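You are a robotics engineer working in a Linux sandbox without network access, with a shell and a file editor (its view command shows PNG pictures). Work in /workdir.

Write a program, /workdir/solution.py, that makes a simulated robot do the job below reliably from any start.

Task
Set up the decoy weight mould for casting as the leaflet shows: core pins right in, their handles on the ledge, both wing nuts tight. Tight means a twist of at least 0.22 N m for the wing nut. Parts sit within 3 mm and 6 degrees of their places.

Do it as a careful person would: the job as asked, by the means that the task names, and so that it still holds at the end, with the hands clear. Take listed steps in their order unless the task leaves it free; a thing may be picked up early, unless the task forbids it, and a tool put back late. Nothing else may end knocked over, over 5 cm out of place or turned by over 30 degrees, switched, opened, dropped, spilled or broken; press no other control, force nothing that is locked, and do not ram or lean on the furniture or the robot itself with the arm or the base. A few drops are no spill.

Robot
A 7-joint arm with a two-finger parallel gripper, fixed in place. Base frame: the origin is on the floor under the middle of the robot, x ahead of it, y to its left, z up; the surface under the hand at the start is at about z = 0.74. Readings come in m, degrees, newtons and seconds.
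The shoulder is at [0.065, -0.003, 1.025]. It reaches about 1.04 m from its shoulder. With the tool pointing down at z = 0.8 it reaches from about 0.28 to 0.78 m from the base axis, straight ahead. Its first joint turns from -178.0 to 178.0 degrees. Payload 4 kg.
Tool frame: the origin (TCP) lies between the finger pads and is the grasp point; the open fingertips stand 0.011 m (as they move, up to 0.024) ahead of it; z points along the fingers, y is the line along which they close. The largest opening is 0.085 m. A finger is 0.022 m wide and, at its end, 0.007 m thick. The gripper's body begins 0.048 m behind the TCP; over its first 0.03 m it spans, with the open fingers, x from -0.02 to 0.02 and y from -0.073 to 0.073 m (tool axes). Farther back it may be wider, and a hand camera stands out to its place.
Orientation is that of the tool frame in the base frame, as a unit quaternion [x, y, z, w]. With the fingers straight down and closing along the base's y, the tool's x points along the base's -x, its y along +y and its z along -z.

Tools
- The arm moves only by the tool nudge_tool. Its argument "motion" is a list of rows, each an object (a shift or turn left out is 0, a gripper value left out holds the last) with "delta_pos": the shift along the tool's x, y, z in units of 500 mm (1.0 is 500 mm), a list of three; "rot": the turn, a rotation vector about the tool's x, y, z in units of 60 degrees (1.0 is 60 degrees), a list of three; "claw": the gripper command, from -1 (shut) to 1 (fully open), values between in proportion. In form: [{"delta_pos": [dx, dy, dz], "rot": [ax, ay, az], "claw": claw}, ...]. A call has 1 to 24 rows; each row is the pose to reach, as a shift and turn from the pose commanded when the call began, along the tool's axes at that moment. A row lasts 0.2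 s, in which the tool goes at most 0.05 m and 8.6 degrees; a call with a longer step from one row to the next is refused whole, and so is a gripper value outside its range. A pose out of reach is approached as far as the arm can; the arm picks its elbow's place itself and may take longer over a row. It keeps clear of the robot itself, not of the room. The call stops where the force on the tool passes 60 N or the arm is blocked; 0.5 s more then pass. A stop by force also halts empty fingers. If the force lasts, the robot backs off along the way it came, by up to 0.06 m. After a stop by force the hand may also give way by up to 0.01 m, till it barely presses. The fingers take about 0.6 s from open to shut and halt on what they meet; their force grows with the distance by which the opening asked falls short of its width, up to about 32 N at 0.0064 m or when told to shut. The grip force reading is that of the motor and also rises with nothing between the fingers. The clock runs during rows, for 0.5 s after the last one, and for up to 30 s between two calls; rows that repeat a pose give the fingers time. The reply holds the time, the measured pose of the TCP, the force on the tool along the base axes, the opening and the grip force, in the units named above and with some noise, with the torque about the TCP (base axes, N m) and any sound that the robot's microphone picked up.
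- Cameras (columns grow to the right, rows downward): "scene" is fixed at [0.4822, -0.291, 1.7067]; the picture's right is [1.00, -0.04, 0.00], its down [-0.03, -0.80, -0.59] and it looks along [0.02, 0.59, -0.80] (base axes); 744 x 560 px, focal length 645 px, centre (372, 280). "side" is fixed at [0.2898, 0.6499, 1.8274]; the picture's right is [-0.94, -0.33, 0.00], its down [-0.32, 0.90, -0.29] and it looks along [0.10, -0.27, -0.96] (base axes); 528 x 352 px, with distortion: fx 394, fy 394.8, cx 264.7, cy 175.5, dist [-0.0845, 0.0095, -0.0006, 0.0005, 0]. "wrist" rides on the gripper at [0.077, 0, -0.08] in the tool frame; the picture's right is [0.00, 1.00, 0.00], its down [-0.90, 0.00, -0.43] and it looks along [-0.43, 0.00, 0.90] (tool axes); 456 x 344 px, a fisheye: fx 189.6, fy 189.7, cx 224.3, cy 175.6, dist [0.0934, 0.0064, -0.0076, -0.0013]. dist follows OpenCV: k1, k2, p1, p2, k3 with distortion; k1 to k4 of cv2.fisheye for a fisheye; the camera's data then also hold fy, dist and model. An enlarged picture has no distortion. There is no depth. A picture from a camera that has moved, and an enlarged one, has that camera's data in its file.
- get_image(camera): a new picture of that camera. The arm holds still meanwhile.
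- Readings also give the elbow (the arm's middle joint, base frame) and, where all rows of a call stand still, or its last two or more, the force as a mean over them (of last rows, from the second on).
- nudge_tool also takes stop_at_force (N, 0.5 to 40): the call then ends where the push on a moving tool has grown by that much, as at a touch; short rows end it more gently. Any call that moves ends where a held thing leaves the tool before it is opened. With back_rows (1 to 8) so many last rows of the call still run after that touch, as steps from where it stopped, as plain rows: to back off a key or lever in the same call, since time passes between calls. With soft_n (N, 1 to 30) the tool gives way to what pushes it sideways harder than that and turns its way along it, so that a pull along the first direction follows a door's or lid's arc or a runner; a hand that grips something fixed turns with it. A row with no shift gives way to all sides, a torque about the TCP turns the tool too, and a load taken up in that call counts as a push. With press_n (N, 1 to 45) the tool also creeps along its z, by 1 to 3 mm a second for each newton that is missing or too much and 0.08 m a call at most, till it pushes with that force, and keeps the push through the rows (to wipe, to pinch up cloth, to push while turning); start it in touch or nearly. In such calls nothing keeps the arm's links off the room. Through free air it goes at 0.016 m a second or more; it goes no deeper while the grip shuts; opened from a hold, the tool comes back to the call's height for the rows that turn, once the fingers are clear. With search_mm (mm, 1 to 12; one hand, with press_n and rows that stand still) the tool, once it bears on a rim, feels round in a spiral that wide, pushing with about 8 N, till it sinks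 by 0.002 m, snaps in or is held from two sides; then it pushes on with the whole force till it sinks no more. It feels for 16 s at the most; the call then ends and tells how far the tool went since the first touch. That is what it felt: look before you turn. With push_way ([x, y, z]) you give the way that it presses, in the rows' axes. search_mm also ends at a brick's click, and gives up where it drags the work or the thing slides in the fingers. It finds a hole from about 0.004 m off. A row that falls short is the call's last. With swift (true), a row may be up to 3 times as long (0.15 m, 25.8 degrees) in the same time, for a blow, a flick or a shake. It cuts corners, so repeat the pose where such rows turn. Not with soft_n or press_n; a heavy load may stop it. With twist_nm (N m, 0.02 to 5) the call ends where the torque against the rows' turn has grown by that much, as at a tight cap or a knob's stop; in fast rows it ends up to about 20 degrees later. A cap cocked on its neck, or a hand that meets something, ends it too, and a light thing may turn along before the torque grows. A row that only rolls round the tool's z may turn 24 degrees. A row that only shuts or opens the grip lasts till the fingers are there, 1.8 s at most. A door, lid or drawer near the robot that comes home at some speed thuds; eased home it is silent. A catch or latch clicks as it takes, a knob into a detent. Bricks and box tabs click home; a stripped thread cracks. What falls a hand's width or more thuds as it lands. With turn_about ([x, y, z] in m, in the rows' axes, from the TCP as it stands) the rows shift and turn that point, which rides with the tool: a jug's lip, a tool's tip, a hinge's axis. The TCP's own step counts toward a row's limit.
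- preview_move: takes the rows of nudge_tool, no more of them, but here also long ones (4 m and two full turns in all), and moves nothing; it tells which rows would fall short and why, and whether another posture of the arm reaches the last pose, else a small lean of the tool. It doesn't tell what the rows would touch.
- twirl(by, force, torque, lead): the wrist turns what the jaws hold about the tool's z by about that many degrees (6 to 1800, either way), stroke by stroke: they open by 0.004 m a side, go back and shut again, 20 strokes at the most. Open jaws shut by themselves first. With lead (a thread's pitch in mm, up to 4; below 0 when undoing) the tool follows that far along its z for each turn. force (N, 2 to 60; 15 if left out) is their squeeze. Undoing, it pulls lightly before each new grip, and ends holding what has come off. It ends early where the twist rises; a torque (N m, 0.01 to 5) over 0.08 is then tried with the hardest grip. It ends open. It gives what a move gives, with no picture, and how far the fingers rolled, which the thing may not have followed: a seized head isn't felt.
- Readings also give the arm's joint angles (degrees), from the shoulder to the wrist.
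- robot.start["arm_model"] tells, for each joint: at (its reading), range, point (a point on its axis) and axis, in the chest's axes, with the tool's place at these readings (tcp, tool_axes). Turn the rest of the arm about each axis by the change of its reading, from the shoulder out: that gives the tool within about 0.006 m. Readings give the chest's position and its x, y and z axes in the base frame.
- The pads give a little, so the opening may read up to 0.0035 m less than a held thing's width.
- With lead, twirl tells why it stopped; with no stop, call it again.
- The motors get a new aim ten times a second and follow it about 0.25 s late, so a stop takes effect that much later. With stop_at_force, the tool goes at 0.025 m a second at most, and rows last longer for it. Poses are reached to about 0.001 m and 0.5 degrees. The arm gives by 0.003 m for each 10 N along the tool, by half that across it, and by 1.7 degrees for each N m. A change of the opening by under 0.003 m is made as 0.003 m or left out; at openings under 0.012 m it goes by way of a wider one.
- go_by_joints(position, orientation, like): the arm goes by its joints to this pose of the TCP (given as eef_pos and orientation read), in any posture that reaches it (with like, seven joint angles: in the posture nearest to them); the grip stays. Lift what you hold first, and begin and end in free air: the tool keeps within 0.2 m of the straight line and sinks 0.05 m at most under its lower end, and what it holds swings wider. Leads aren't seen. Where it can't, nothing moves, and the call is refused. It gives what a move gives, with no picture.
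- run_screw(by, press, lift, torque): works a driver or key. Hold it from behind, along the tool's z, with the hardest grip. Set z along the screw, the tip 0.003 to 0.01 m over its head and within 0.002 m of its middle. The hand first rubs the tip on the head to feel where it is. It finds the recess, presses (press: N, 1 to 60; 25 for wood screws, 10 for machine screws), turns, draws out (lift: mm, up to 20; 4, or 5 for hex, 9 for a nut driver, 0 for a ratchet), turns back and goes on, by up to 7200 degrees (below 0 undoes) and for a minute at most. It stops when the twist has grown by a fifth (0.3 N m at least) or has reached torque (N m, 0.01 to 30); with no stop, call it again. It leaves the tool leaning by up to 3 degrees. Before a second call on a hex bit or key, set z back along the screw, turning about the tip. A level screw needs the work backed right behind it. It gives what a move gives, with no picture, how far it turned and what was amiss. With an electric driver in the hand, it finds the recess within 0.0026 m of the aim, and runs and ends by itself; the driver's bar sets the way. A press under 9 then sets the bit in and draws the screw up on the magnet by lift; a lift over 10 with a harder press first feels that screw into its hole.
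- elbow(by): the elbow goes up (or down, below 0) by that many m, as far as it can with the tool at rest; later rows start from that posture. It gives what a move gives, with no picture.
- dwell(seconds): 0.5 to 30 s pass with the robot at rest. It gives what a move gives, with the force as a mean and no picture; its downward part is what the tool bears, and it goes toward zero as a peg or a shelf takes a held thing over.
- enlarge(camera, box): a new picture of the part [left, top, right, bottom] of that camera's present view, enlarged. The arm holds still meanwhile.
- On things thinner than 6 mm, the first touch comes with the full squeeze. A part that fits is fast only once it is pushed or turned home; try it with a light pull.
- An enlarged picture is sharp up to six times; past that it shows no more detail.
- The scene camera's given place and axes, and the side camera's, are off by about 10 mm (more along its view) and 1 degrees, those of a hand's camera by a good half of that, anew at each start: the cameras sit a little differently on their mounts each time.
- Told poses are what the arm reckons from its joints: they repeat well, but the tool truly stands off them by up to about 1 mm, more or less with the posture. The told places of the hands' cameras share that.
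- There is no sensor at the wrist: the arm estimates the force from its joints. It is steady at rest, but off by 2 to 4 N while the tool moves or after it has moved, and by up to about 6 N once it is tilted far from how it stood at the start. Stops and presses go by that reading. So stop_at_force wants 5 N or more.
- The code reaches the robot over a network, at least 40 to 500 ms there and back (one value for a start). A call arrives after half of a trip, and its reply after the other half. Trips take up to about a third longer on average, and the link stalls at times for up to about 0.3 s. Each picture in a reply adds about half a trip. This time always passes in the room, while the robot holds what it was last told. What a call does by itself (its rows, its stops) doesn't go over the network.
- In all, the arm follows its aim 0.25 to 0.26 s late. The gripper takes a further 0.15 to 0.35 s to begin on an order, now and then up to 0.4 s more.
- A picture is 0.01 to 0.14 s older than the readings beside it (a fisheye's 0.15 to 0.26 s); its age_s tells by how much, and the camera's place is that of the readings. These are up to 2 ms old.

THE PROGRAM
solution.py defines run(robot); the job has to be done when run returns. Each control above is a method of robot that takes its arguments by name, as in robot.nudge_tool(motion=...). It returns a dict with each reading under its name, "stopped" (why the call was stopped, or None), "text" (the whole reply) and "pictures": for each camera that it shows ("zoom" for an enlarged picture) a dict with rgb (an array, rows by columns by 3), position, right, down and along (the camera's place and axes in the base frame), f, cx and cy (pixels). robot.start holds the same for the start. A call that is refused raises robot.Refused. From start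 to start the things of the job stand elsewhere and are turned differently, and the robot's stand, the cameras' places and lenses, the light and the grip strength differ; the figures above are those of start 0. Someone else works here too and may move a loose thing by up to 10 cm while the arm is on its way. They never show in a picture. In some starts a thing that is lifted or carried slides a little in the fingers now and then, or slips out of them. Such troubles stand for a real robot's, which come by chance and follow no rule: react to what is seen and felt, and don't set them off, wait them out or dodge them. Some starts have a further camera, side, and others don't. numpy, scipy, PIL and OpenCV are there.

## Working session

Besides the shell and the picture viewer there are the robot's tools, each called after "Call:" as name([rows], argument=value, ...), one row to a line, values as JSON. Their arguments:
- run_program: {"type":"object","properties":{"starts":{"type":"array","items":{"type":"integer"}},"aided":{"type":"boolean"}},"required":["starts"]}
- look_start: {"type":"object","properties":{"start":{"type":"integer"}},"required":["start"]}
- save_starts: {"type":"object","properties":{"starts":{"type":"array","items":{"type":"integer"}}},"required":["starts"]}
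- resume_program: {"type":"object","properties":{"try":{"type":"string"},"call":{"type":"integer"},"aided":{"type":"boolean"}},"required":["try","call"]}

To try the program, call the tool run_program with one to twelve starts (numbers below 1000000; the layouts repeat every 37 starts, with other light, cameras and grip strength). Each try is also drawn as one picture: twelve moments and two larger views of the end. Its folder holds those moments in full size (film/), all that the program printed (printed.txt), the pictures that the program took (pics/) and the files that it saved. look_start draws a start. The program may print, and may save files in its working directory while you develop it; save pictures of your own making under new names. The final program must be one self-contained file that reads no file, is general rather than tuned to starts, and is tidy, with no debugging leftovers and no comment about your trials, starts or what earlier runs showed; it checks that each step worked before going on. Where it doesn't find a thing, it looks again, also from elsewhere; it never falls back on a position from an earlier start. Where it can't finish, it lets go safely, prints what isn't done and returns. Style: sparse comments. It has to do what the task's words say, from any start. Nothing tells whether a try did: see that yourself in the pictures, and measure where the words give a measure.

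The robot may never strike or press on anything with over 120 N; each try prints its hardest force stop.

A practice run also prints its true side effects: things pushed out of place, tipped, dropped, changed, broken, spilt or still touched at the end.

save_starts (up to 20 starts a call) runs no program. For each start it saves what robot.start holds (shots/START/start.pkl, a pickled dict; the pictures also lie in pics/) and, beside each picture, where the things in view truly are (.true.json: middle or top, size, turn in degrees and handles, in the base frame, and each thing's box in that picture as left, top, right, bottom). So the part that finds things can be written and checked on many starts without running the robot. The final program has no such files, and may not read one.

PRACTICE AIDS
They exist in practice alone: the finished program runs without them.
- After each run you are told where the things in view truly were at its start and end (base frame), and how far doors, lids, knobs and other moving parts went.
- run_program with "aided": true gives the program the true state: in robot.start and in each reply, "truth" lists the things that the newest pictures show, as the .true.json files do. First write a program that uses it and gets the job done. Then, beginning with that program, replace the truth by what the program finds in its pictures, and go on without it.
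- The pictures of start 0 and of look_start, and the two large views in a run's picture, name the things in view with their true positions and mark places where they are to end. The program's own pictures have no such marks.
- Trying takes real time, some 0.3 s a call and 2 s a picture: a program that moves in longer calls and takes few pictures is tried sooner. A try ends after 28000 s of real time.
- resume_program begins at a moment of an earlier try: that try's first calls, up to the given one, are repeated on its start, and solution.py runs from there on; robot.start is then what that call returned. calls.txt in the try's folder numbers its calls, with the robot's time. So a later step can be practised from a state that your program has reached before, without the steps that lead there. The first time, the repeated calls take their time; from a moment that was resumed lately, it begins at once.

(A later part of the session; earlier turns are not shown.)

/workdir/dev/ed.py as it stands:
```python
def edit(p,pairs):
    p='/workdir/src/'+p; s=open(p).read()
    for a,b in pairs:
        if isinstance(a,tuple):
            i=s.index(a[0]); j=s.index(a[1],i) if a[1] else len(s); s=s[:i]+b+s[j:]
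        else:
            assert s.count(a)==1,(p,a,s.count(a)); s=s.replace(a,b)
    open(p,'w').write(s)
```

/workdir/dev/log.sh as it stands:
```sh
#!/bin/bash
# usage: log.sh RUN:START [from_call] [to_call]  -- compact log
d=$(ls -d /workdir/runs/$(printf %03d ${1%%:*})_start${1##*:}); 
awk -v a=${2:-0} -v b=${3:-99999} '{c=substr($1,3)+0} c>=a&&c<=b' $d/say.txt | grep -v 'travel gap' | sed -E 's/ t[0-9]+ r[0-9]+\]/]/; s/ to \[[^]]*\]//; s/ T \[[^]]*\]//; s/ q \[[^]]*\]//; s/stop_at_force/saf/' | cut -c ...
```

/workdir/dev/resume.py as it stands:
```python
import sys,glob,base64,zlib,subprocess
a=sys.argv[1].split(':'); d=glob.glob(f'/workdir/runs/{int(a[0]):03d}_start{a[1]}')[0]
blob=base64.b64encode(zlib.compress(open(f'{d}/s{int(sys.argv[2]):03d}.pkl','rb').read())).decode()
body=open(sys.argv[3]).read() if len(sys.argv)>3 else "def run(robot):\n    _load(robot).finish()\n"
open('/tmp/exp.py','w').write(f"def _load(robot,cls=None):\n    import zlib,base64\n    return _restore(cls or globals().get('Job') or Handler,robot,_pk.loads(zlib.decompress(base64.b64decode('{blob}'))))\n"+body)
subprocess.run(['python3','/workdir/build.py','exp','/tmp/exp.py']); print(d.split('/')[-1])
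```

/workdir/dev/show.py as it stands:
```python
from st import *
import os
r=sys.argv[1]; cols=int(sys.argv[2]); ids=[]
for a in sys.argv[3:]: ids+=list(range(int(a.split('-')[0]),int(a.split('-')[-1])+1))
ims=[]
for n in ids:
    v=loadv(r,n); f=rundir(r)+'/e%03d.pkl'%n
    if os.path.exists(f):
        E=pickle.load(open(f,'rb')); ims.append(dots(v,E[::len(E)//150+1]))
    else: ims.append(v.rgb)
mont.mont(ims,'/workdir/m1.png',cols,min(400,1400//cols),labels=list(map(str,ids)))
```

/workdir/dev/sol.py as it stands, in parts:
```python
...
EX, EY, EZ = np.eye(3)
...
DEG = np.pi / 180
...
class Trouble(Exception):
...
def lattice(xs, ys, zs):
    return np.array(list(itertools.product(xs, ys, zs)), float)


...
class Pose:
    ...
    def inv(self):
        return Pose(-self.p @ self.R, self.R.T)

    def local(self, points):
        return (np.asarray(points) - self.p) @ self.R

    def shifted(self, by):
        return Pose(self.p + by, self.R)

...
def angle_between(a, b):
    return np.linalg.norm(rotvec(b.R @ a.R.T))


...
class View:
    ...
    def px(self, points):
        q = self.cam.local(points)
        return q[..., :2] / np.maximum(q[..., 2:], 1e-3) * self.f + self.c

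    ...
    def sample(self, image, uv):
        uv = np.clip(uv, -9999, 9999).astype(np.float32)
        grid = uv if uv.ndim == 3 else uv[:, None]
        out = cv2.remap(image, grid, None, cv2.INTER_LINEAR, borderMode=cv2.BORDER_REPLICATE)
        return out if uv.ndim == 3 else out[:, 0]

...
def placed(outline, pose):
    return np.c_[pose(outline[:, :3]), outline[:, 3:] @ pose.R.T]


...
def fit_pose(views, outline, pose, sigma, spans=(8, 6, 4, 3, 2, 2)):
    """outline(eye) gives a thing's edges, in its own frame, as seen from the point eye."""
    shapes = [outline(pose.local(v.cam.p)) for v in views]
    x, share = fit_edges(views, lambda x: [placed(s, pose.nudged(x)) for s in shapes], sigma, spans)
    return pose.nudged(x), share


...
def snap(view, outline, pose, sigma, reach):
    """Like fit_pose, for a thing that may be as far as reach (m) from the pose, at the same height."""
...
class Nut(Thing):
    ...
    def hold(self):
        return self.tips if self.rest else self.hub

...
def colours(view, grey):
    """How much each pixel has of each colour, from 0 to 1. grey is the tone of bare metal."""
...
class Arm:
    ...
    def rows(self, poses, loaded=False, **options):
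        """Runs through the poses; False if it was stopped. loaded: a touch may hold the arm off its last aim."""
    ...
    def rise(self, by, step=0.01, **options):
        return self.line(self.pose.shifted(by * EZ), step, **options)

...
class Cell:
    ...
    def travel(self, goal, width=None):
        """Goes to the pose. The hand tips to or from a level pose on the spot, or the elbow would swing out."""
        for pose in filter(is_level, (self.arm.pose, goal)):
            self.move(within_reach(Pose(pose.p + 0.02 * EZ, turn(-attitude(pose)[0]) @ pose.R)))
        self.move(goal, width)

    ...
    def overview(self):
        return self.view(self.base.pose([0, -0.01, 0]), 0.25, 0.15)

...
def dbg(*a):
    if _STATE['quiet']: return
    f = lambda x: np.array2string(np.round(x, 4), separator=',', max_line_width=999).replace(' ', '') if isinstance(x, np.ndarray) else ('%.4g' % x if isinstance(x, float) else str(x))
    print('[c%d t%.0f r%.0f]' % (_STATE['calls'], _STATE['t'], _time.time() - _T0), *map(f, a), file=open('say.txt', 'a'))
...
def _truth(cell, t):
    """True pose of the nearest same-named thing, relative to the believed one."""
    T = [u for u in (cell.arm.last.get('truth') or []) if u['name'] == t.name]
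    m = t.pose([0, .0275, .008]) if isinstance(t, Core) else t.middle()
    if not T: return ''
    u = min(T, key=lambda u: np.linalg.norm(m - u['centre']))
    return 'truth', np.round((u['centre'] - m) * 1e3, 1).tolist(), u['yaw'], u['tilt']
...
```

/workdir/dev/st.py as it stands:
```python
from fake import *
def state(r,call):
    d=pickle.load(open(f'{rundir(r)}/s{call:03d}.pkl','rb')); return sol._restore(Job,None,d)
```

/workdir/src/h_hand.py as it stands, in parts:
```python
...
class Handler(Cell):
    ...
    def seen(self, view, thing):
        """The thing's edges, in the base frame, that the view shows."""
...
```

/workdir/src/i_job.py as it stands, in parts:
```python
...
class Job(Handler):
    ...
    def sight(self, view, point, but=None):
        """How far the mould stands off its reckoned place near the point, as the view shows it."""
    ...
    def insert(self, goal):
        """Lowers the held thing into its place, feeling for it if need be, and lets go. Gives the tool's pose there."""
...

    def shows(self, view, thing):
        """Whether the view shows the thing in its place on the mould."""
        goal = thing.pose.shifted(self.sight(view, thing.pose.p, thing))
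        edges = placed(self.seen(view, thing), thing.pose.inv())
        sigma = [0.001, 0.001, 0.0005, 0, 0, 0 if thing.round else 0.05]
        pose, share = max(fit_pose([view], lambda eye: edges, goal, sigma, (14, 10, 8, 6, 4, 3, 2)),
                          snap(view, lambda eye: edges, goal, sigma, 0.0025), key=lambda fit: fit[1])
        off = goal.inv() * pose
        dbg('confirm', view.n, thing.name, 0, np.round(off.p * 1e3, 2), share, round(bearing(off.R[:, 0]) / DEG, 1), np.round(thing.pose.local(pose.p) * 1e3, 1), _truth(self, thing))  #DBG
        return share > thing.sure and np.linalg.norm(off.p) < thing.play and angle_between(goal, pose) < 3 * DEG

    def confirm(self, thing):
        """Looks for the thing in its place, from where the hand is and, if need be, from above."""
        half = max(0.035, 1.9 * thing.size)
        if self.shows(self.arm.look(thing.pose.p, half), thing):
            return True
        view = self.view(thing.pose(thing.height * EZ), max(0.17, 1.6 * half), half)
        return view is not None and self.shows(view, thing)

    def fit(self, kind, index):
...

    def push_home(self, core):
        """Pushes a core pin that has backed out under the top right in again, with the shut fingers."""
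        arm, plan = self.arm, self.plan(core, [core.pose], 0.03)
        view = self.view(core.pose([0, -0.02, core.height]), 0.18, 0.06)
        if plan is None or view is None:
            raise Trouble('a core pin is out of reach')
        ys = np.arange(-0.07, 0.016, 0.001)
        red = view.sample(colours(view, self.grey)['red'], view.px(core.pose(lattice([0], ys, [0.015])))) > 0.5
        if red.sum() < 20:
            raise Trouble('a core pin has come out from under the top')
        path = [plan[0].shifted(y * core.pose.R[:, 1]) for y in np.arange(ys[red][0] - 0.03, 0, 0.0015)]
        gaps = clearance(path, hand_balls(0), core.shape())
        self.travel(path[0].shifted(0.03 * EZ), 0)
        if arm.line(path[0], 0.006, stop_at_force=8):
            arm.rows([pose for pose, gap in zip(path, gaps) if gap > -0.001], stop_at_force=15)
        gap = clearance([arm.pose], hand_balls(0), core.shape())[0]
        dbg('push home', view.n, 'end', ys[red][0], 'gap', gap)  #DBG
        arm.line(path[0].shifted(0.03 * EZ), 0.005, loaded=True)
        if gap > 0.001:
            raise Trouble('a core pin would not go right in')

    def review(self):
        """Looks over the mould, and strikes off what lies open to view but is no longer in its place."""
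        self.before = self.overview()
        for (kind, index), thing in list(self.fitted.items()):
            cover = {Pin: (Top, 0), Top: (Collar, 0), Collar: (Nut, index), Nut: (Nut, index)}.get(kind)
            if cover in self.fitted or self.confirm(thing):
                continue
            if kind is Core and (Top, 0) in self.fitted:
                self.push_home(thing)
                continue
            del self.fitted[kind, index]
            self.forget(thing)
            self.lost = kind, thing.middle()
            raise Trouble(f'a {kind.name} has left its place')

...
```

```bash
cd /workdir && W=260 dev/log.sh 44:305; python3 dev/show.py 44:305 3 63-66
```

```text
[c179] rows 11  err [-0.4,-0.5,-0.4] [0.1,-0.1,0.1] F [0.88,-2.07,0.21] w 0.0849  
[c181] sight 64 [0.44,-0.44,0.36,-0.02,-0.15,0.37] 0.4858
[c181] confirm 64 core pin 0 [0.11,-3.33,0.02] 0.4107 -0 [0.7,-3.3,0.4] 
[c182] rows 5  err [-0.4,-0.1,0.2] [0.,0.,0.] F [0.25,-3.42,0.14] w 0.0849  
[c183] sight 65 [0.21,-0.62,0.49,-0.09,-0.16,0.35] 0.5067
[c183] confirm 65 core pin 0 [-0.06,1.85,-0.01] 0.2711 0.8 [0.5,1.6,0.5] 
[c183] plan core pin lean 0 slack 0.006 cost 1.74
[c184] rows 3  err [0.4,-0.3,0.5] [0.1,0.,0.1] F [0.7,-1.34,0.82] w 0.0849  
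[c186] rows 5  err [0.,0.1,-0.3] [-0.2,0.2,0.1] F [-0.02,-2.13,1.48] w 0  
[c187] rows 5 {'saf': 8} err [0.,0.1,-0.] [0.2,-0.2,0.1] F [-0.7,-2.7,1.2] w 0  
[c188] rows 24 {'saf': 15} err [-8.5,-8.7,-0.2] [-0.6,0.1,-0.4] F [-1.1,-2.9,2.1] w 0 stopped in row 23: the force on the tool changed by as much as was asked 
[c188] push home 66 end -0.037 gap 0.01507
[c189] rows 8  err [0.7,-0.1,0.3] [0.6,-0.1,0.1] F [0.3,-1.3,0.4] w 0  
```

View /workdir/m1.png

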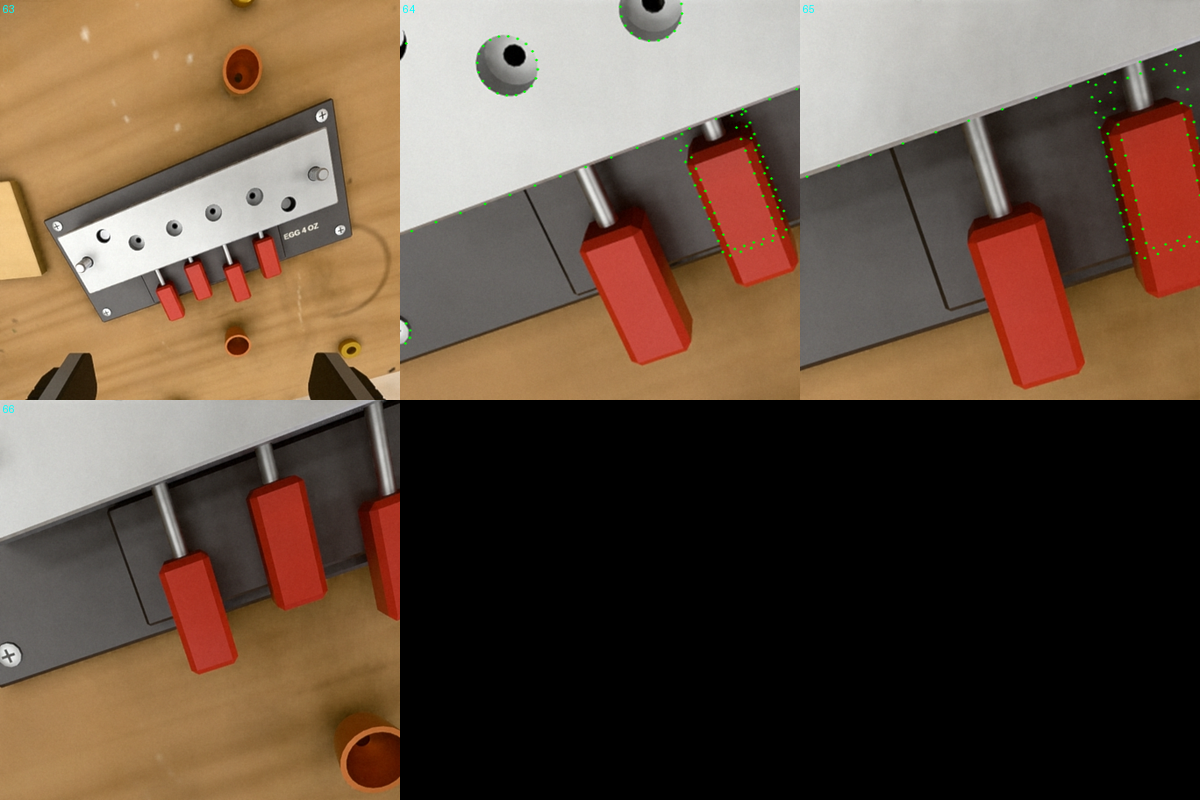

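```bash
cd /workdir && python3 - <<'EOF'
import sys; sys.path.insert(0,'dev')
from ed import edit
edit('i_job.py',[(("    def push_home(self, core):","    def review(self):"),'''    def push_home(self, core):
        """Takes a core pin that has backed out under the top by its handle, and slides it right in again."""
        arm, plan = self.arm, self.plan(core, [core.pose], 0.03)
        view = self.view(core.pose([0, -0.02, core.height]), 0.18, 0.06)
        if plan is None or view is None:
            raise Trouble('a core pin is out of reach')
        outs = np.arange(-0.03, 0.05, 0.0005)
        line = core.pose(lattice([0], -0.016 - outs, [0.015]))
        red = outs[view.sample(colours(view, self.grey)['red'], view.px(line)) > 0.5]
        if len(red) < 40:
            raise Trouble('a core pin has come out from under the top')
        home, width = plan[0].shifted(self.sight(view, core.pose.p, core)), core.hold.width + 0.008
        grip = home.shifted(-red.max() * core.pose.R[:, 1])
        dbg('push home', view.n, 'out', red.max())  #DBG
        self.travel(grip.shifted(0.03 * EZ), width)
        if arm.line(grip, 0.006, rest=1, stop_at_force=8):
            arm.grip(0)
            arm.line(home, 0.002, rest=1, stop_at_force=15)
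            arm.rows([arm.pose] * 2, loaded=True)
            arm.grip(width)
        arm.rise(0.04, loaded=True)
        if not self.confirm(core):
            raise Trouble('a core pin is not right in')

''')])
EOF
cat > /tmp/e2.py <<'EOF'
def run(robot):
    job = _load(robot)
    for i in range(3):
        try:
            job.review()
            break
        except Trouble as t:
            print(t)
EOF
python3 dev/resume.py 40:305 178 /tmp/e2.py
```

```text
040_start305
```

Call:
resume_program(try="040_start305", call=178)

```text
start 305: the program ran to its end; ended at 425 s after 63 calls; force stops 0; side effects: none; picture: runs/045_start305/film.png
truly, at the start (base frame, m): guide pin middle [0.509, 0.533, 0.76], turned -60.0 degrees; guide pin middle [0.559, 0.446, 0.76], turned -60.0 degrees; core pin middle [0.252, 0.419, 0.748], turned -160.0 degrees; pouring cup middle [0.453, 0.207, 0.755], turned 112.0 degrees; core pin middle [0.354, 0.394, 0.748], turned -73.0 degrees; pouring cup middle [0.306, 0.568, 0.755], turned 30.0 degrees; core pin middle [0.413, 0.364, 0.748], turned -41.0 degrees; pouring cup middle [0.78, 0.292, 0.755], turned -141.0 degrees; core pin middle [0.455, 0.287, 0.748], turned -28.0 degrees; pouring cup middle [0.582, 0.19, 0.755], turned 79.0 degrees; mould top middle [0.97, 0.034, 0.751], turned -171.0 degrees; brass collar middle [0.829, 0.313, 0.744], turned -13.0 degrees; brass collar middle [0.616, 0.063, 0.744], turned -103.0 degrees; wing nut middle [0.704, -0.011, 0.75], turned 144.0 degrees; wing nut middle [0.714, 0.047, 0.75], turned -32.0 degrees
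truly, at the end (base frame, m): guide pin middle [0.719, 0.224, 0.766], turned -105.0 degrees; guide pin middle [0.639, 0.342, 0.766], turned -75.0 degrees; core pin middle [0.693, 0.229, 0.766], turned -44.0 degrees; pouring cup middle [0.453, 0.207, 0.755], turned 112.0 degrees; core pin middle [0.662, 0.243, 0.766], turned -44.0 degrees; pouring cup middle [0.306, 0.568, 0.755], turned 30.0 degrees; core pin middle [0.65, 0.276, 0.766], turned -44.0 degrees; pouring cup middle [0.78, 0.292, 0.755], turned -141.0 degrees; core pin middle [0.633, 0.305, 0.766], turned -45.0 degrees; pouring cup middle [0.582, 0.19, 0.755], turned 79.0 degrees; mould top middle [0.679, 0.283, 0.777], turned 135.0 degrees; brass collar middle [0.829, 0.313, 0.744], turned -13.0 degrees; brass collar middle [0.616, 0.063, 0.744], turned -103.0 degrees; wing nut middle [0.704, -0.011, 0.75], turned 144.0 degrees; wing nut middle [0.714, 0.047, 0.75], turned -32.0 degrees; pin block middle [0.553, 0.5, 0.746], turned -60.0 degrees
a core pin is not right in
a core pin is not right in
a core pin is not right in
```

```bash
cd /workdir && W=200 dev/log.sh 45:305 | grep -vE "sight|plan"
```

```text
[c179] rows 11  err [-0.4,-0.5,-0.4] [0.1,-0.1,0.1] F [0.88,-2.07,0.21] w 0.0849  
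[c181] confirm 64 core pin 0 [0.11,-3.33,0.02] 0.4107 -0 [0.7,-3.3,0.4] 
[c182] rows 5  err [0.3,-0.1,0.2] [0.2,0.1,-0.2] F [0.11,-3.58,0.31] w 0.0849  
[c183] confirm 65 core pin 0 [0.14,-2.75,0.04] 0.3434 -0.1 [0.6,-3.2,0.3] 
[c184] rows 3  err [0.1,0.4,0.4] [0.1,-0.2,0.5] F [0.69,-1.51,0.73] w 0.0849  
[c185] push home 66 out 0.0215
[c186] rows 5  err [-0.1,-0.3,-0.7] [-0.2,0.4,-0.2] F [-0.12,-2.42,1.37] w 0.0245  
[c187] rows 6 {'saf': 8} err [-0.5,0.1,0.8] [0.3,-0.1,-0.2] F [-0.2,-2.,1.4] w 0.0239  
[c188] rows 3  err [0.5,0.,0.8] [0.3,-0.1,-0.1] F [-1.19,-1.61,1.25] w 0.0161  
[c189] rows 12 {'saf': 15} err [-0.3,-0.1,1.] [0.,-0.1,0.1] F [-0.7,-5.1,3.6] w 0.0161  
[c190] rows 2  err [0.,0.1,0.] [-0.1,0.1,-0.] F [-0.3,-4.3,1.5] w 0.0161  
[c191] rows 3  err [-0.5,0.5,0.1] [-0.,0.1,0.] F [-1.59,-3.82,1.2] w 0.0236  
[c192] rows 5  err [-0.6,-0.2,0.1] [-0.1,-0.,-0.] F [0.8,-3.6,0.7] w 0.0239  
[c193] confirm 67 core pin 0 [0.4,0.53,0.2] 0.782 0.2 [0.6,-0.1,-0.1] 
[c194] confirm 68 core pin 0 [0.62,-3.09,0.13] 0.5831 1.4 [1.2,-4.,-1.1] 
[c195] rows 5  err [0.2,0.5,-0.5] [0.1,-0.3,0.1] F [-0.83,-1.12,0.36] w 0.0853  
[c196] confirm 69 core pin 0 [0.36,1.26,0.07] 0.5153 1.4 [1.,1.7,0.5] 
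[c197] confirm 70 core pin 0 [0.29,-2.2,0.01] 0.2113 0.6 [0.5,-2.6,0.3] 
[c198] rows 3  err [0.1,-0.3,-0.4] [-0.4,0.,0.] F [0.32,-3.19,0.29] w 0.0853  
[c199] confirm 71 core pin 0 [0.38,-2.98,-0.05] 0.2867 0.9 [0.6,-3.2,0.9] 
[c200] rows 3  err [0.4,0.6,-0.1] [0.1,-0.1,0.3] F [1.58,-2.1,0.29] w 0.0853  
[c201] push home 72 out 0.0245
[c202] rows 5  err [0.3,-0.4,-0.1] [0.1,0.4,-0.1] F [0.14,-1.57,0.29] w 0.0239  
[c203] rows 6 {'saf': 8} err [0.1,-0.1,6.9] [0.,0.,-0.1] F [-0.7,-1.5,1.1] w 0.0239 stopped in row 6: the force on the tool changed by as much as was asked 
[c204] rows 5  err [0.5,-0.4,-0.1] [0.,-0.1,-0.] F [-1.1,-2.6,-1.] w 0.0239  
[c205] confirm 73 core pin 0 [0.32,-2.19,-0.06] 0.3094 0.5 [0.7,-2.2,0.1] 
[c206] rows 5  err [-0.8,0.5,0.4] [0.1,-0.3,0.4] F [0.09,-1.7,0.19] w 0.0853  
[c207] confirm 74 core pin 0 [0.24,2.03,0.04] 0.2643 0.4 [0.8,1.6,0.3] 
[c208] rows 5  err [0.8,0.3,-0.2] [-0.1,0.3,-0.3] F [-0.81,-2.26,-0.02] w 0.0853  
[c210] confirm 76 core pin 0 [0.67,0.53,0.06] 0.8279 0.3 [0.8,0.6,0.3] 
[c211] confirm 77 core pin 0 [0.47,-3.45,-0.03] 0.6135 1.3 [1.1,-3.4,-0.] 
[c212] rows 5  err [0.1,-0.4,0.2] [-0.3,-0.2,-0.] F [-0.79,-1.65,1.36] w 0.0853  
[c213] confirm 78 core pin 0 [0.4,1.08,0.07] 0.5366 1.3 [1.,1.6,0.3] 
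[c214] confirm 79 core pin 0 [0.18,1.91,-0.01] 0.2449 0.3 [0.6,1.7,0.1] 
[c215] rows 3  err [0.1,-0.3,-0.4] [0.,-0.1,0.4] F [-0.46,-2.12,-0.73] w 0.0853  
[c216] confirm 80 core pin 0 [0.2,-2.33,0.09] 0.2897 0.5 [0.6,-2.7,0.2] 
[c217] rows 3  err [0.2,0.5,-0.3] [0.1,0.2,-0.2] F [1.08,-1.38,0.69] w 0.0853  
[c218] push home 81 out 0.0245
[c219] rows 6  err [0.5,-0.1,0.1] [0.,-0.1,-0.2] F [0.2,-0.92,1.2] w 0.0236  
[c220] rows 7 {'saf': 8} err [0.4,-0.1,6.3] [0.,0.,0.3] F [0.7,-2.1,2.1] w 0.0236 stopped in row 7: the force on the tool changed by as much as was asked 
[c221] rows 5  err [0.5,0.2,0.2] [0.,-0.1,0.] F [0.3,-2.1,-0.6] w 0.0236  
[c222] confirm 82 core pin 0 [0.31,-2.02,0.02] 0.2681 0.2 [0.7,-2.1,0.3] 
[c223] rows 5  err [0.1,0.3,-0.4] [0.3,0.2,0.] F [0.59,-2.99,0.67] w 0.0853  
[c224] confirm 83 core pin 0 [1.02,-3.95,0.1] 0.3101 0.9 [0.8,-4.2,-0.2] 
[c225] rows 5  err [-0.5,-0.3,0.5] [-0.1,-0.,0.1] F [0.97,-2.05,2.06] w 0.0853  
[c227] confirm 85 core pin 0 [0.62,0.54,-0.05] 0.8135 0.3 [0.6,0.4,0.] 
[c228] confirm 86 core pin 0 [0.53,-2.35,0.03] 0.6175 1.4 [1.1,-2.,0.1] 
[c229] rows 5  err [0.1,0.4,-0.3] [-0.1,-0.,-0.2] F [-0.11,-0.63,0.42] w 0.0853  
[c230] confirm 87 core pin 0 [0.43,1.18,0.1] 0.4953 1.5 [1.1,1.4,0.5] 
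[c231] confirm 88 core pin 0 [0.19,1.88,-0.] 0.2283 0.5 [0.5,1.5,0.2] 
[c232] rows 3  err [0.7,-0.2,-0.5] [-0.1,-0.,0.3] F [-0.08,-1.75,0.83] w 0.0853  
[c233] confirm 89 core pin 0 [0.36,-3.01,-0.03] 0.2932 0.6 [0.6,-3.5,0.9] 
[c234] rows 3  err [0.5,0.1,0.2] [-0.1,-0.1,-0.] F [0.04,-2.11,1.65] w 0.0853  
[c235] push home 90 out 0.0245
[c236] rows 5  err [0.3,-0.2,0.4] [0.1,0.1,-0.4] F [1.41,-0.09,0.03] w 0.0248  
[c237] rows 7 {'saf': 8} err [0.3,-0.,6.3] [0.,0.3,0.1] F [-3.,-2.2,3.3] w 0.0248 stopped in row 7: the force on the tool changed by as much as was asked 
[c238] rows 5  err [-0.1,0.,0.] [0.1,-0.2,-0.] F [-0.7,-0.6,-0.8] w 0.0248  
[c239] confirm 91 core pin 0 [1.01,-2.03,-0.04] 0.2468 0 [0.8,-2.1,0.2] 
[c240] rows 5  err [-0.3,0.3,-0.] [0.2,0.,0.2] F [0.72,-1.93,0.41] w 0.0853  
[c241] confirm 92 core pin 0 [0.88,-3.57,0.08] 0.3001 0.4 [0.9,-3.8,0.1] 
```

```bash
cd /workdir && python3 - <<'EOF'
import sys; sys.path.insert(0,'dev')
from ed import edit
edit('i_job.py',[(("    def shows(self, view, thing):","    def confirm(self, thing):"),'''    def locate(self, view, thing):
        """A fitted thing's place and its pose as the view shows them, and the share of its outline that is seen."""
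        goal = thing.pose.shifted(self.sight(view, thing.pose.p, thing))
        edges = placed(self.seen(view, thing), thing.pose.inv())
        sigma = [0.001, 0.001, 0.0005, 0, 0, 0 if thing.round else 0.05]
        starts = [goal * Pose(-out * EY) for out in (np.arange(0, 0.04, 0.003) if isinstance(thing, Core) else [0])]
        fits = [fit_pose([view], lambda eye: edges, start, sigma, (14, 10, 8, 6, 4, 3, 2)) for start in starts]
        return goal, *max(snap(view, lambda eye: edges, goal, sigma, 0.0025), *fits, key=lambda fit: fit[1])

    def shows(self, view, thing):
        """Whether the view shows the thing in its place on the mould."""
        goal, pose, share = self.locate(view, thing)
        dbg('confirm', view.n, thing.name, 0, np.round(goal.local(pose.p) * 1e3, 2), share, round(angle_between(goal, pose) / DEG, 1), np.round(thing.pose.local(pose.p) * 1e3, 1), _truth(self, thing))  #DBG
        return (share > thing.sure and np.linalg.norm(pose.p - goal.p) < thing.play
                and angle_between(goal, pose) < 3 * DEG)

'''),
(("    def push_home(self, core):","    def review(self):"),'''    def push_home(self, core):
        """Takes a core pin that has backed out under the top by its handle, and slides it right in again."""
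        arm, plan = self.arm, self.plan(core, [core.pose], 0.03)
        view = self.view(core.pose([0, -0.015, core.height]), 0.18, 0.055)
        goal, pose, share = (None, None, 0) if view is None else self.locate(view, core)
        if plan is None or share < core.sure:
            raise Trouble('a core pin has left its place under the top')
        inside, width = core.pose.inv() * plan[0], core.hold.width + 0.005
        dbg('push home', view.n, np.round(goal.local(pose.p) * 1e3, 1), share)  #DBG
        self.travel((pose * inside).shifted(0.03 * EZ), width)
        if arm.line(pose * inside, 0.006, rest=1, stop_at_force=8):
            arm.grip(0)
            arm.line(goal * inside, 0.002, rest=1, stop_at_force=15)
            arm.rows([arm.pose] * 2, loaded=True)
            arm.grip(width)
        arm.rise(0.04, loaded=True)
        if not self.confirm(core):
            raise Trouble('a core pin is not right in')

''')])
EOF
python3 dev/resume.py 40:305 178 /tmp/e2.py
```

```text
040_start305
```

Call:
resume_program(try="040_start305", call=178)

```text
start 305: the program ran to its end; ended at 426 s after 60 calls; force stops 0; side effects: none; picture: runs/046_start305/film.png
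truly, at the start (base frame, m): guide pin middle [0.509, 0.533, 0.76], turned -60.0 degrees; guide pin middle [0.559, 0.446, 0.76], turned -60.0 degrees; core pin middle [0.252, 0.419, 0.748], turned -160.0 degrees; pouring cup middle [0.453, 0.207, 0.755], turned 112.0 degrees; core pin middle [0.354, 0.394, 0.748], turned -73.0 degrees; pouring cup middle [0.306, 0.568, 0.755], turned 30.0 degrees; core pin middle [0.413, 0.364, 0.748], turned -41.0 degrees; pouring cup middle [0.78, 0.292, 0.755], turned -141.0 degrees; core pin middle [0.455, 0.287, 0.748], turned -28.0 degrees; pouring cup middle [0.582, 0.19, 0.755], turned 79.0 degrees; mould top middle [0.97, 0.034, 0.751], turned -171.0 degrees; brass collar middle [0.829, 0.313, 0.744], turned -13.0 degrees; brass collar middle [0.616, 0.063, 0.744], turned -103.0 degrees; wing nut middle [0.704, -0.011, 0.75], turned 144.0 degrees; wing nut middle [0.714, 0.047, 0.75], turned -32.0 degrees
truly, at the end (base frame, m): guide pin middle [0.719, 0.224, 0.766], turned -105.0 degrees; guide pin middle [0.639, 0.342, 0.766], turned -75.0 degrees; core pin middle [0.693, 0.229, 0.766], turned -45.0 degrees; pouring cup middle [0.453, 0.207, 0.755], turned 112.0 degrees; core pin middle [0.662, 0.242, 0.766], turned -40.0 degrees; pouring cup middle [0.306, 0.568, 0.755], turned 30.0 degrees; core pin middle [0.654, 0.282, 0.766], turned -45.0 degrees; pouring cup middle [0.78, 0.292, 0.755], turned -141.0 degrees; core pin middle [0.632, 0.304, 0.766], turned -46.0 degrees; pouring cup middle [0.582, 0.19, 0.755], turned 79.0 degrees; mould top middle [0.679, 0.283, 0.777], turned 135.0 degrees; brass collar middle [0.829, 0.313, 0.744], turned -13.0 degrees; brass collar middle [0.616, 0.063, 0.744], turned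 -103.0 degrees; wing nut middle [0.704, -0.011, 0.75], turned 144.0 degrees; wing nut middle [0.714, 0.047, 0.75], turned -32.0 degrees; pin block middle [0.553, 0.5, 0.746], turned -60.0 degrees
a core pin is not right in
a core pin has left its place under the top
a core pin has left its place under the top
```

```bash
cd /workdir && W=170 dev/log.sh 46:305 | grep -E "confirm|push|stopped|saf"
```

```text
[c181] confirm 64 core pin 0 [0.18,-20.21,0.3] 0.8462 0 [0.8,-20.1,0.6] 
[c183] confirm 65 core pin 0 [0.14,-20.1,0.14] 0.7568 0 [0.6,-20.4,0.5] 
[c185] push home 66 [0.1,-20.,-0.1] 0.6977
[c187] rows 7 {'saf': 8} err [0.,0.1,0.3] [-0.3,-0.2,0.] F [0.4,-1.8,2.2] w 0.0211  
[c189] rows 11 {'saf': 15} err [-0.,-0.1,0.3] [-0.3,-0.2,0.] F [-0.5,-3.3,1.1] w 0.0161  
[c193] confirm 67 core pin 0 [0.16,-1.75,-0.04] 0.7647 0.1 [0.5,-2.1,-0.6] 
[c194] confirm 68 core pin 0 [0.26,-2.7,0.13] 0.7091 1 [0.8,-2.8,-0.] 
[c196] confirm 69 core pin 0 [0.44,-9.07,0.15] 0.7973 1.1 [0.9,-9.3,0.3] 
[c198] push home 70 [0.6,-9.,0.2] 0.7093
[c200] rows 6 {'saf': 8} err [0.6,0.4,0.1] [0.,0.,0.2] F [1.2,-2.1,-0.2] w 0.0208  
[c202] rows 6 {'saf': 15} err [-0.7,-0.4,0.8] [-0.2,-0.2,0.1] F [-2.3,-2.1,2.5] w 0.0161  
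[c206] confirm 71 core pin 0 [0.94,-2.77,-0.22] 0.7059 0.2 [0.6,-2.7,0.6] 
[c208] confirm 72 core pin 0 [1.24,-2.68,-0.04] 0.7636 0.2 [1.,-2.3,0.5] 
[c211] confirm 74 core pin 0 [-0.61,-0.86,0.03] 0.7692 0.9 [-0.6,-0.9,0.3] 
[c212] confirm 75 core pin 0 [1.22,-2.12,0.05] 0.7538 0.2 [0.7,-2.1,0.3] 
[c214] confirm 76 core pin 0 [1.27,-2.68,0.05] 0.7871 0.2 [0.7,-2.3,0.7] 
[c216] push home 77 [0.9,-1.6,-0.1] 0.7326
[c218] rows 7 {'saf': 8} err [0.1,-0.1,0.2] [-0.,-0.3,-0.1] F [0.3,-2.4,1.8] w 0.0208  
[c220] rows 2 {'saf': 15} err [-0.1,0.2,-0.] [-0.,-0.3,0.1] F [-1.1,-2.,1.5] w 0.0161  
[c224] confirm 78 core pin 0 [-0.54,-0.63,0.17] 0.6863 0.1 [-0.6,-1.2,-0.2] 
[c225] confirm 79 core pin 0 [2.39,-1.63,-0.08] 0.2026 2.3 [2.4,-1.7,0.3] 
[c227] confirm 80 core pin 0 [2.110e+00,-2.685e+01,-1.000e-02] 0.2769 4.1 [2.2,-26.7,2.3] 
[c232] confirm 83 core pin 0 [-0.4,-0.71,0.11] 0.7846 1.1 [-1.,-0.7,-0.1] 
[c233] confirm 84 core pin 0 [-0.51,-0.52,0.08] 0.8462 0.1 [-0.6,-0.5,-0.2] 
[c234] confirm 85 core pin 0 [2.02,-22.53,0.19] 0.4182 3.9 [1.8,-21.8,2.9] 
[c236] confirm 86 core pin 0 [1.81,-23.03,-0.06] 0.2667 4.1 [2.,-23.2,2.2] 
```

```bash
cd /workdir && grep -n "def push_home" -A22 src/i_job.py && python3 dev/show.py 46:305 3 77-86 && grep -n "def fit_pose" -A16 src/b_view.py
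```

```text
229:    def push_home(self, core):
230-        """Takes a core pin that has backed out under the top by its handle, and slides it right in again."""
231-        arm, plan = self.arm, self.plan(core, [core.pose], 0.03)
232-        view = self.view(core.pose([0, -0.015, core.height]), 0.18, 0.055)
233-        goal, pose, share = (None, None, 0) if view is None else self.locate(view, core)
234-        if plan is None or share < core.sure:
235-            raise Trouble('a core pin has left its place under the top')
236-        inside, width = core.pose.inv() * plan[0], core.hold.width + 0.005
237-        dbg('push home', view.n, np.round(goal.local(pose.p) * 1e3, 1), share)  #DBG
238-        self.travel((pose * inside).shifted(0.03 * EZ), width)
239-        if arm.line(pose * inside, 0.006, rest=1, stop_at_force=8):
240-            arm.grip(0)
241-            arm.line(goal * inside, 0.002, rest=1, stop_at_force=15)
242-            arm.rows([arm.pose] * 2, loaded=True)
243-            arm.grip(width)
244-        arm.rise(0.04, loaded=True)
245-        if not self.confirm(core):
246-            raise Trouble('a core pin is not right in')
247-
248-    def review(self):
249-        """Looks over the mould, and strikes off what lies open to view but is no longer in its place."""
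250-        self.before = self.overview()
251-        for (kind, index), thing in list(self.fitted.items()):
120:def fit_pose(views, outline, pose, sigma, spans=(8, 6, 4, 3, 2, 2)):
121-    """outline(eye) gives a thing's edges, in its own frame, as seen from the point eye."""
122-    shapes = [outline(pose.local(v.cam.p)) for v in views]
123-    x, share = fit_edges(views, lambda x: [placed(s, pose.nudged(x)) for s in shapes], sigma, spans)
124-    return pose.nudged(x), share
125-
126-
127-def slide(view, outline, span):
128-    """The shift in pixels, up to span each way, that lays an outline best on edges."""
129-    uv, normal = traced(view, outline)
130-    gx, gy = (cv2.Sobel(view.edges, -1, *d, scale=0.125) for d in ((1, 0), (0, 1)))
131-    votes = np.zeros((2 * span + 1, 2 * span + 1), np.float32)
132-    for centre, (nx, ny) in zip(uv[view.inside(uv)], normal[view.inside(uv)]):
133-        a, b = (cv2.getRectSubPix(g[..., 1].copy(), votes.shape, tuple(centre)) for g in (gx, gy))
134-        votes += np.minimum(np.abs(a * nx + b * ny), 8)
135-    return np.array(cv2.minMaxLoc(cv2.GaussianBlur(votes, (0, 0), 1.5))[3]) - span
136-
```

View /workdir/m1.png

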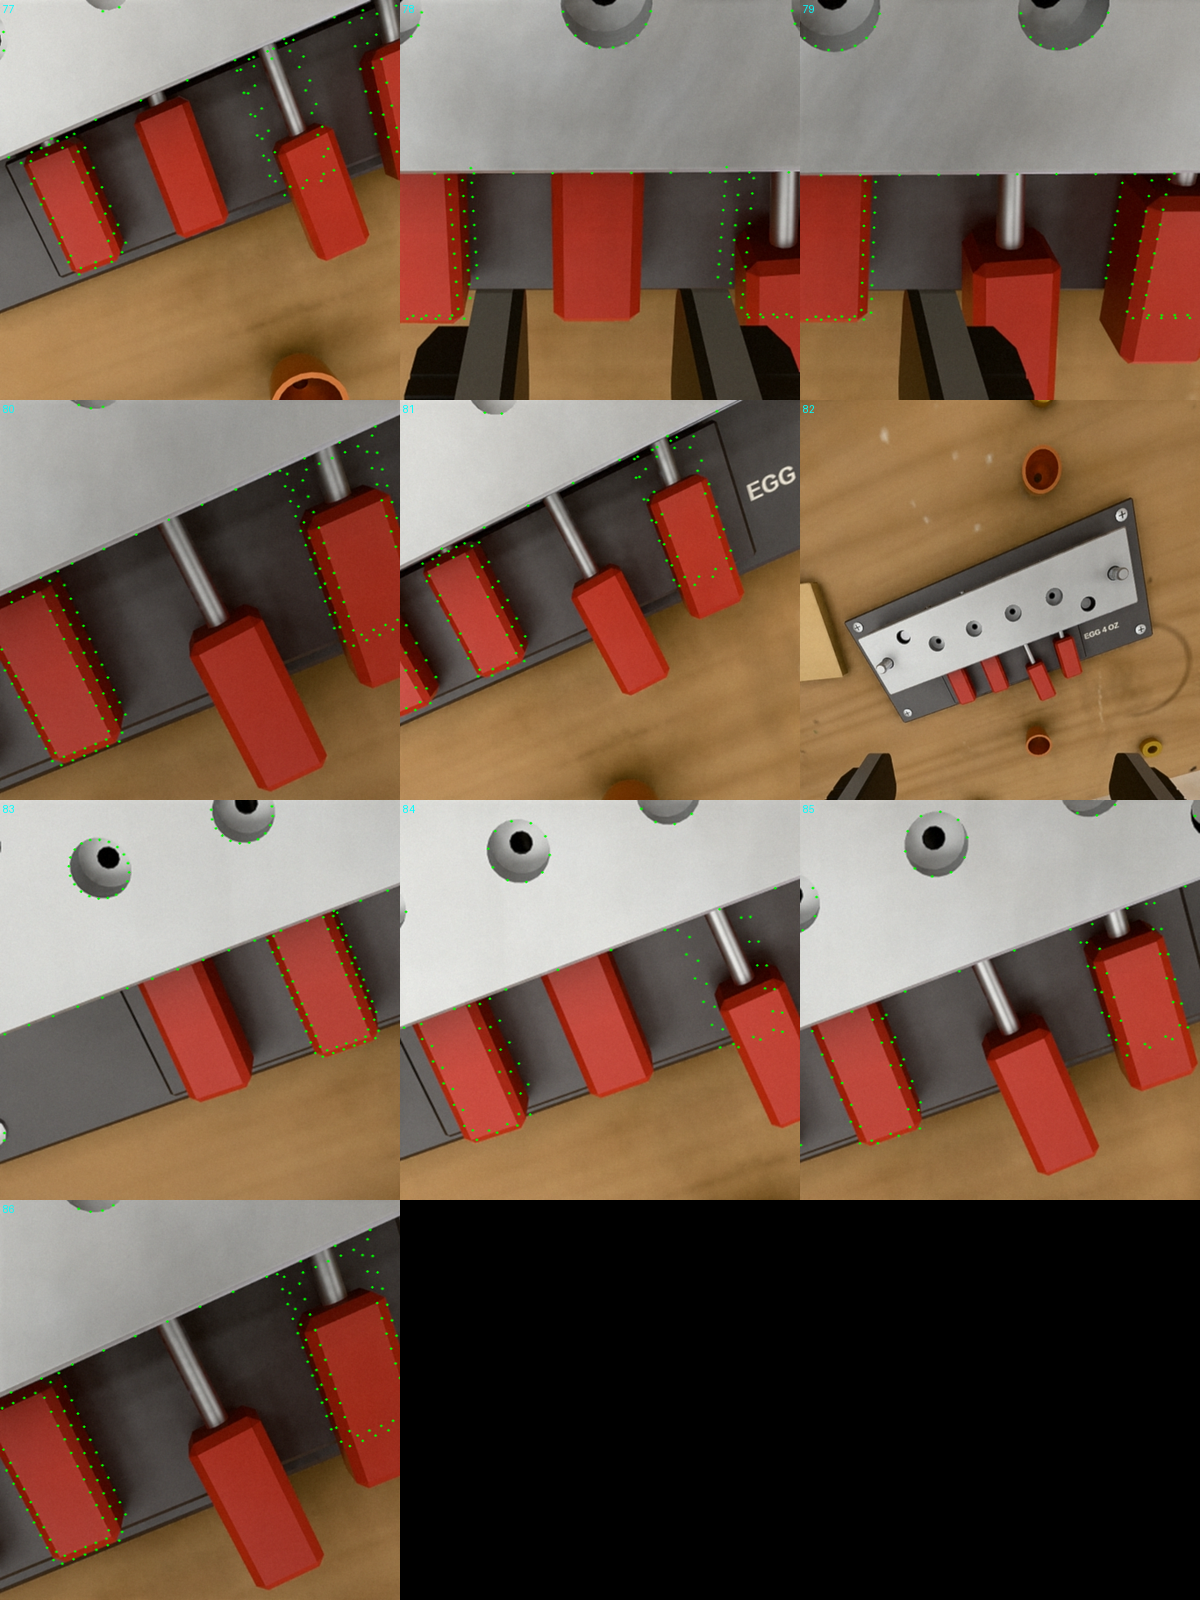

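```bash
cd /workdir && python3 - <<'EOF'
import sys; sys.path.insert(0,'dev')
from ed import edit
edit('i_job.py',[(("        starts = [goal * Pose(-out * EY)","    def shows(self"),'''        areas = [(0, 0.0025)] + [(out, 0.007) for out in (0.009, 0.02, 0.031) if isinstance(thing, Core)]
        fits = [snap(view, lambda eye: edges, goal * Pose(-out * EY), sigma, reach) for out, reach in areas]
        fits.append(fit_pose([view], lambda eye: edges, goal, sigma, (14, 10, 8, 6, 4, 3, 2)))
        return goal, *max(fits, key=lambda fit: fit[1])

'''),
("arm.line(goal * inside, 0.002, rest=1, stop_at_force=15)","arm.line(goal * Pose(0.003 * EY) * inside, 0.0015, rest=1, stop_at_force=12)")])
EOF
grep -n "def snap" -A12 src/b_view.py; python3 dev/resume.py 40:305 178 /tmp/e2.py
```

```text
138:def snap(view, outline, pose, sigma, reach):
139-    """Like fit_pose, for a thing that may be as far as reach (m) from the pose, at the same height."""
140-    edges = placed(outline(pose.local(view.cam.p)), pose)
141-    if not len(edges):
142-        return pose, 0.0
143-    middle = edges[:, :3].mean(0)
144-    shift = slide(view, edges, int(reach * view.f / np.linalg.norm(middle - view.cam.p)) + 2)
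145-    return fit_pose([view], outline, pose.shifted(view.hit(view.px(middle) + shift, middle[2]) - middle), sigma)
040_start305
```

Call:
resume_program(try="040_start305", call=178)

```text
start 305: the program ran to its end; ended at 417 s after 43 calls; force stops 0; side effects: none; picture: runs/047_start305/film.png
truly, at the start (base frame, m): guide pin middle [0.509, 0.533, 0.76], turned -60.0 degrees; guide pin middle [0.559, 0.446, 0.76], turned -60.0 degrees; core pin middle [0.252, 0.419, 0.748], turned -160.0 degrees; pouring cup middle [0.453, 0.207, 0.755], turned 112.0 degrees; core pin middle [0.354, 0.394, 0.748], turned -73.0 degrees; pouring cup middle [0.306, 0.568, 0.755], turned 30.0 degrees; core pin middle [0.413, 0.364, 0.748], turned -41.0 degrees; pouring cup middle [0.78, 0.292, 0.755], turned -141.0 degrees; core pin middle [0.455, 0.287, 0.748], turned -28.0 degrees; pouring cup middle [0.582, 0.19, 0.755], turned 79.0 degrees; mould top middle [0.97, 0.034, 0.751], turned -171.0 degrees; brass collar middle [0.829, 0.313, 0.744], turned -13.0 degrees; brass collar middle [0.616, 0.063, 0.744], turned -103.0 degrees; wing nut middle [0.704, -0.011, 0.75], turned 144.0 degrees; wing nut middle [0.714, 0.047, 0.75], turned -32.0 degrees
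truly, at the end (base frame, m): guide pin middle [0.719, 0.224, 0.766], turned -105.0 degrees; guide pin middle [0.639, 0.342, 0.766], turned -75.0 degrees; core pin middle [0.701, 0.237, 0.766], turned -44.0 degrees; pouring cup middle [0.453, 0.207, 0.755], turned 112.0 degrees; core pin middle [0.678, 0.26, 0.766], turned -45.0 degrees; pouring cup middle [0.306, 0.568, 0.755], turned 30.0 degrees; core pin middle [0.648, 0.276, 0.766], turned -46.0 degrees; pouring cup middle [0.78, 0.292, 0.755], turned -141.0 degrees; core pin middle [0.633, 0.305, 0.766], turned -45.0 degrees; pouring cup middle [0.582, 0.19, 0.755], turned 79.0 degrees; mould top middle [0.679, 0.283, 0.777], turned 135.0 degrees; brass collar middle [0.829, 0.313, 0.744], turned -13.0 degrees; brass collar middle [0.616, 0.063, 0.744], turned -103.0 degrees; wing nut middle [0.704, -0.011, 0.75], turned 144.0 degrees; wing nut middle [0.714, 0.047, 0.75], turned -32.0 degrees; pin block middle [0.553, 0.5, 0.746], turned -60.0 degrees
```

```bash
cd /workdir; W=170 dev/log.sh 47:305 | grep -E "confirm|push|stopped|saf"
```

```text
[c181] confirm 64 core pin 0 [0.16,-19.29,0.21] 0.7692 0 [0.8,-19.3,0.7] 
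[c183] confirm 65 core pin 0 [0.15,-20.13,-0.05] 0.7027 0 [0.6,-20.4,0.2] 
[c185] push home 66 [0.2,-21.,-0.1] 0.686
[c187] rows 6 {'saf': 8} err [-0.4,0.4,0.4] [-0.,0.1,0.2] F [1.8,-2.3,2.7] w 0.0211  
[c189] rows 17 {'saf': 12} err [-1.4,-1.1,0.8] [-0.1,0.2,0.] F [-3.5,-5.5,5.9] w 0.0161  
[c193] confirm 67 core pin 0 [-0.49,0.01,0.12] 0.6863 0.5 [-0.3,-0.,0.1] 
[c194] confirm 68 core pin 0 [1.06,-0.76,0.06] 0.6049 0.9 [0.7,-0.7,0.3] 
[c195] confirm 69 core pin 0 [0.57,-23.58,-0.05] 0.8612 0.7 [0.7,-23.8,-0.] 
[c197] confirm 70 core pin 0 [0.55,-23.23,-0.08] 0.8356 0.8 [1.,-23.4,0.3] 
[c199] push home 71 [1.3,-23.1,0.1] 0.7209
[c201] rows 7 {'saf': 8} err [-0.1,0.2,-0.4] [-0.,0.1,-0.2] F [0.,-2.9,1.5] w 0.0208  
[c203] rows 19 {'saf': 12} err [-1.1,-1.,0.1] [-0.,0.4,0.] F [-3.4,-4.5,2.7] w 0.0161  
[c207] confirm 72 core pin 0 [-0.01,0.06,0.21] 0.7255 0.1 [0.1,-0.1,0.1] 
[c208] confirm 73 core pin 0 [1.1,-3.,0.19] 0.6944 1.3 [1.,-3.3,-0.1] 
[c210] confirm 74 core pin 0 [1.2,-10.11,-0.08] 0.7297 1.3 [1.2,-10.3,0.2] 
[c212] push home 75 [1.2,-10.3,0.1] 0.6977
[c214] rows 7 {'saf': 8} err [0.1,0.2,-0.1] [-0.1,-0.,-0.2] F [1.,-2.3,0.7] w 0.0208  
[c216] rows 10 {'saf': 12} err [-1.,-1.5,0.1] [-0.1,0.3,0.3] F [-2.8,-3.9,0.8] w 0.0161  
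[c220] confirm 76 core pin 0 [0.74,0.8,-0.04] 0.7412 0.7 [0.7,0.9,0.3] 
[c221] confirm 77 mould top 0 [0.13,0.09,-0.1] 0.8718 0 [0.,-0.1,-0.1] 
```

```bash
cd /workdir && python3 - <<'EOF'
import sys; sys.path.insert(0,'dev')
from ed import edit
edit('i_job.py',[("""                self.push_home(thing)
                continue
""","""                self.push_home(thing)
                self.before = self.overview()
                continue
""")])
EOF
python3 dev/resume.py 40:305 178 /tmp/e2.py
```

```text
040_start305
```

Call:
resume_program(try="040_start305", call=178)

```text
start 305: the program ran to its end; ended at 445 s after 73 calls; force stops 0; side effects: none; picture: runs/048_start305/film.png
truly, at the start (base frame, m): guide pin middle [0.509, 0.533, 0.76], turned -60.0 degrees; guide pin middle [0.559, 0.446, 0.76], turned -60.0 degrees; core pin middle [0.252, 0.419, 0.748], turned -160.0 degrees; pouring cup middle [0.453, 0.207, 0.755], turned 112.0 degrees; core pin middle [0.354, 0.394, 0.748], turned -73.0 degrees; pouring cup middle [0.306, 0.568, 0.755], turned 30.0 degrees; core pin middle [0.413, 0.364, 0.748], turned -41.0 degrees; pouring cup middle [0.78, 0.292, 0.755], turned -141.0 degrees; core pin middle [0.455, 0.287, 0.748], turned -28.0 degrees; pouring cup middle [0.582, 0.19, 0.755], turned 79.0 degrees; mould top middle [0.97, 0.034, 0.751], turned -171.0 degrees; brass collar middle [0.829, 0.313, 0.744], turned -13.0 degrees; brass collar middle [0.616, 0.063, 0.744], turned -103.0 degrees; wing nut middle [0.704, -0.011, 0.75], turned 144.0 degrees; wing nut middle [0.714, 0.047, 0.75], turned -32.0 degrees
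truly, at the end (base frame, m): guide pin middle [0.719, 0.224, 0.766], turned -105.0 degrees; guide pin middle [0.639, 0.342, 0.766], turned -75.0 degrees; core pin middle [0.695, 0.23, 0.766], turned -44.0 degrees; pouring cup middle [0.453, 0.207, 0.755], turned 112.0 degrees; core pin middle [0.662, 0.242, 0.766], turned -40.0 degrees; pouring cup middle [0.306, 0.568, 0.755], turned 30.0 degrees; core pin middle [0.656, 0.282, 0.766], turned -45.0 degrees; pouring cup middle [0.78, 0.292, 0.755], turned -141.0 degrees; core pin middle [0.632, 0.305, 0.766], turned -46.0 degrees; pouring cup middle [0.582, 0.19, 0.755], turned 79.0 degrees; mould top middle [0.679, 0.283, 0.777], turned 135.0 degrees; brass collar middle [0.829, 0.313, 0.744], turned -13.0 degrees; brass collar middle [0.616, 0.063, 0.744], turned -103.0 degrees; wing nut middle [0.704, -0.011, 0.75], turned 144.0 degrees; wing nut middle [0.714, 0.047, 0.75], turned -32.0 degrees; pin block middle [0.553, 0.5, 0.746], turned -60.0 degrees
a core pin is not right in
a core pin is not right in
a core pin is not right in
```

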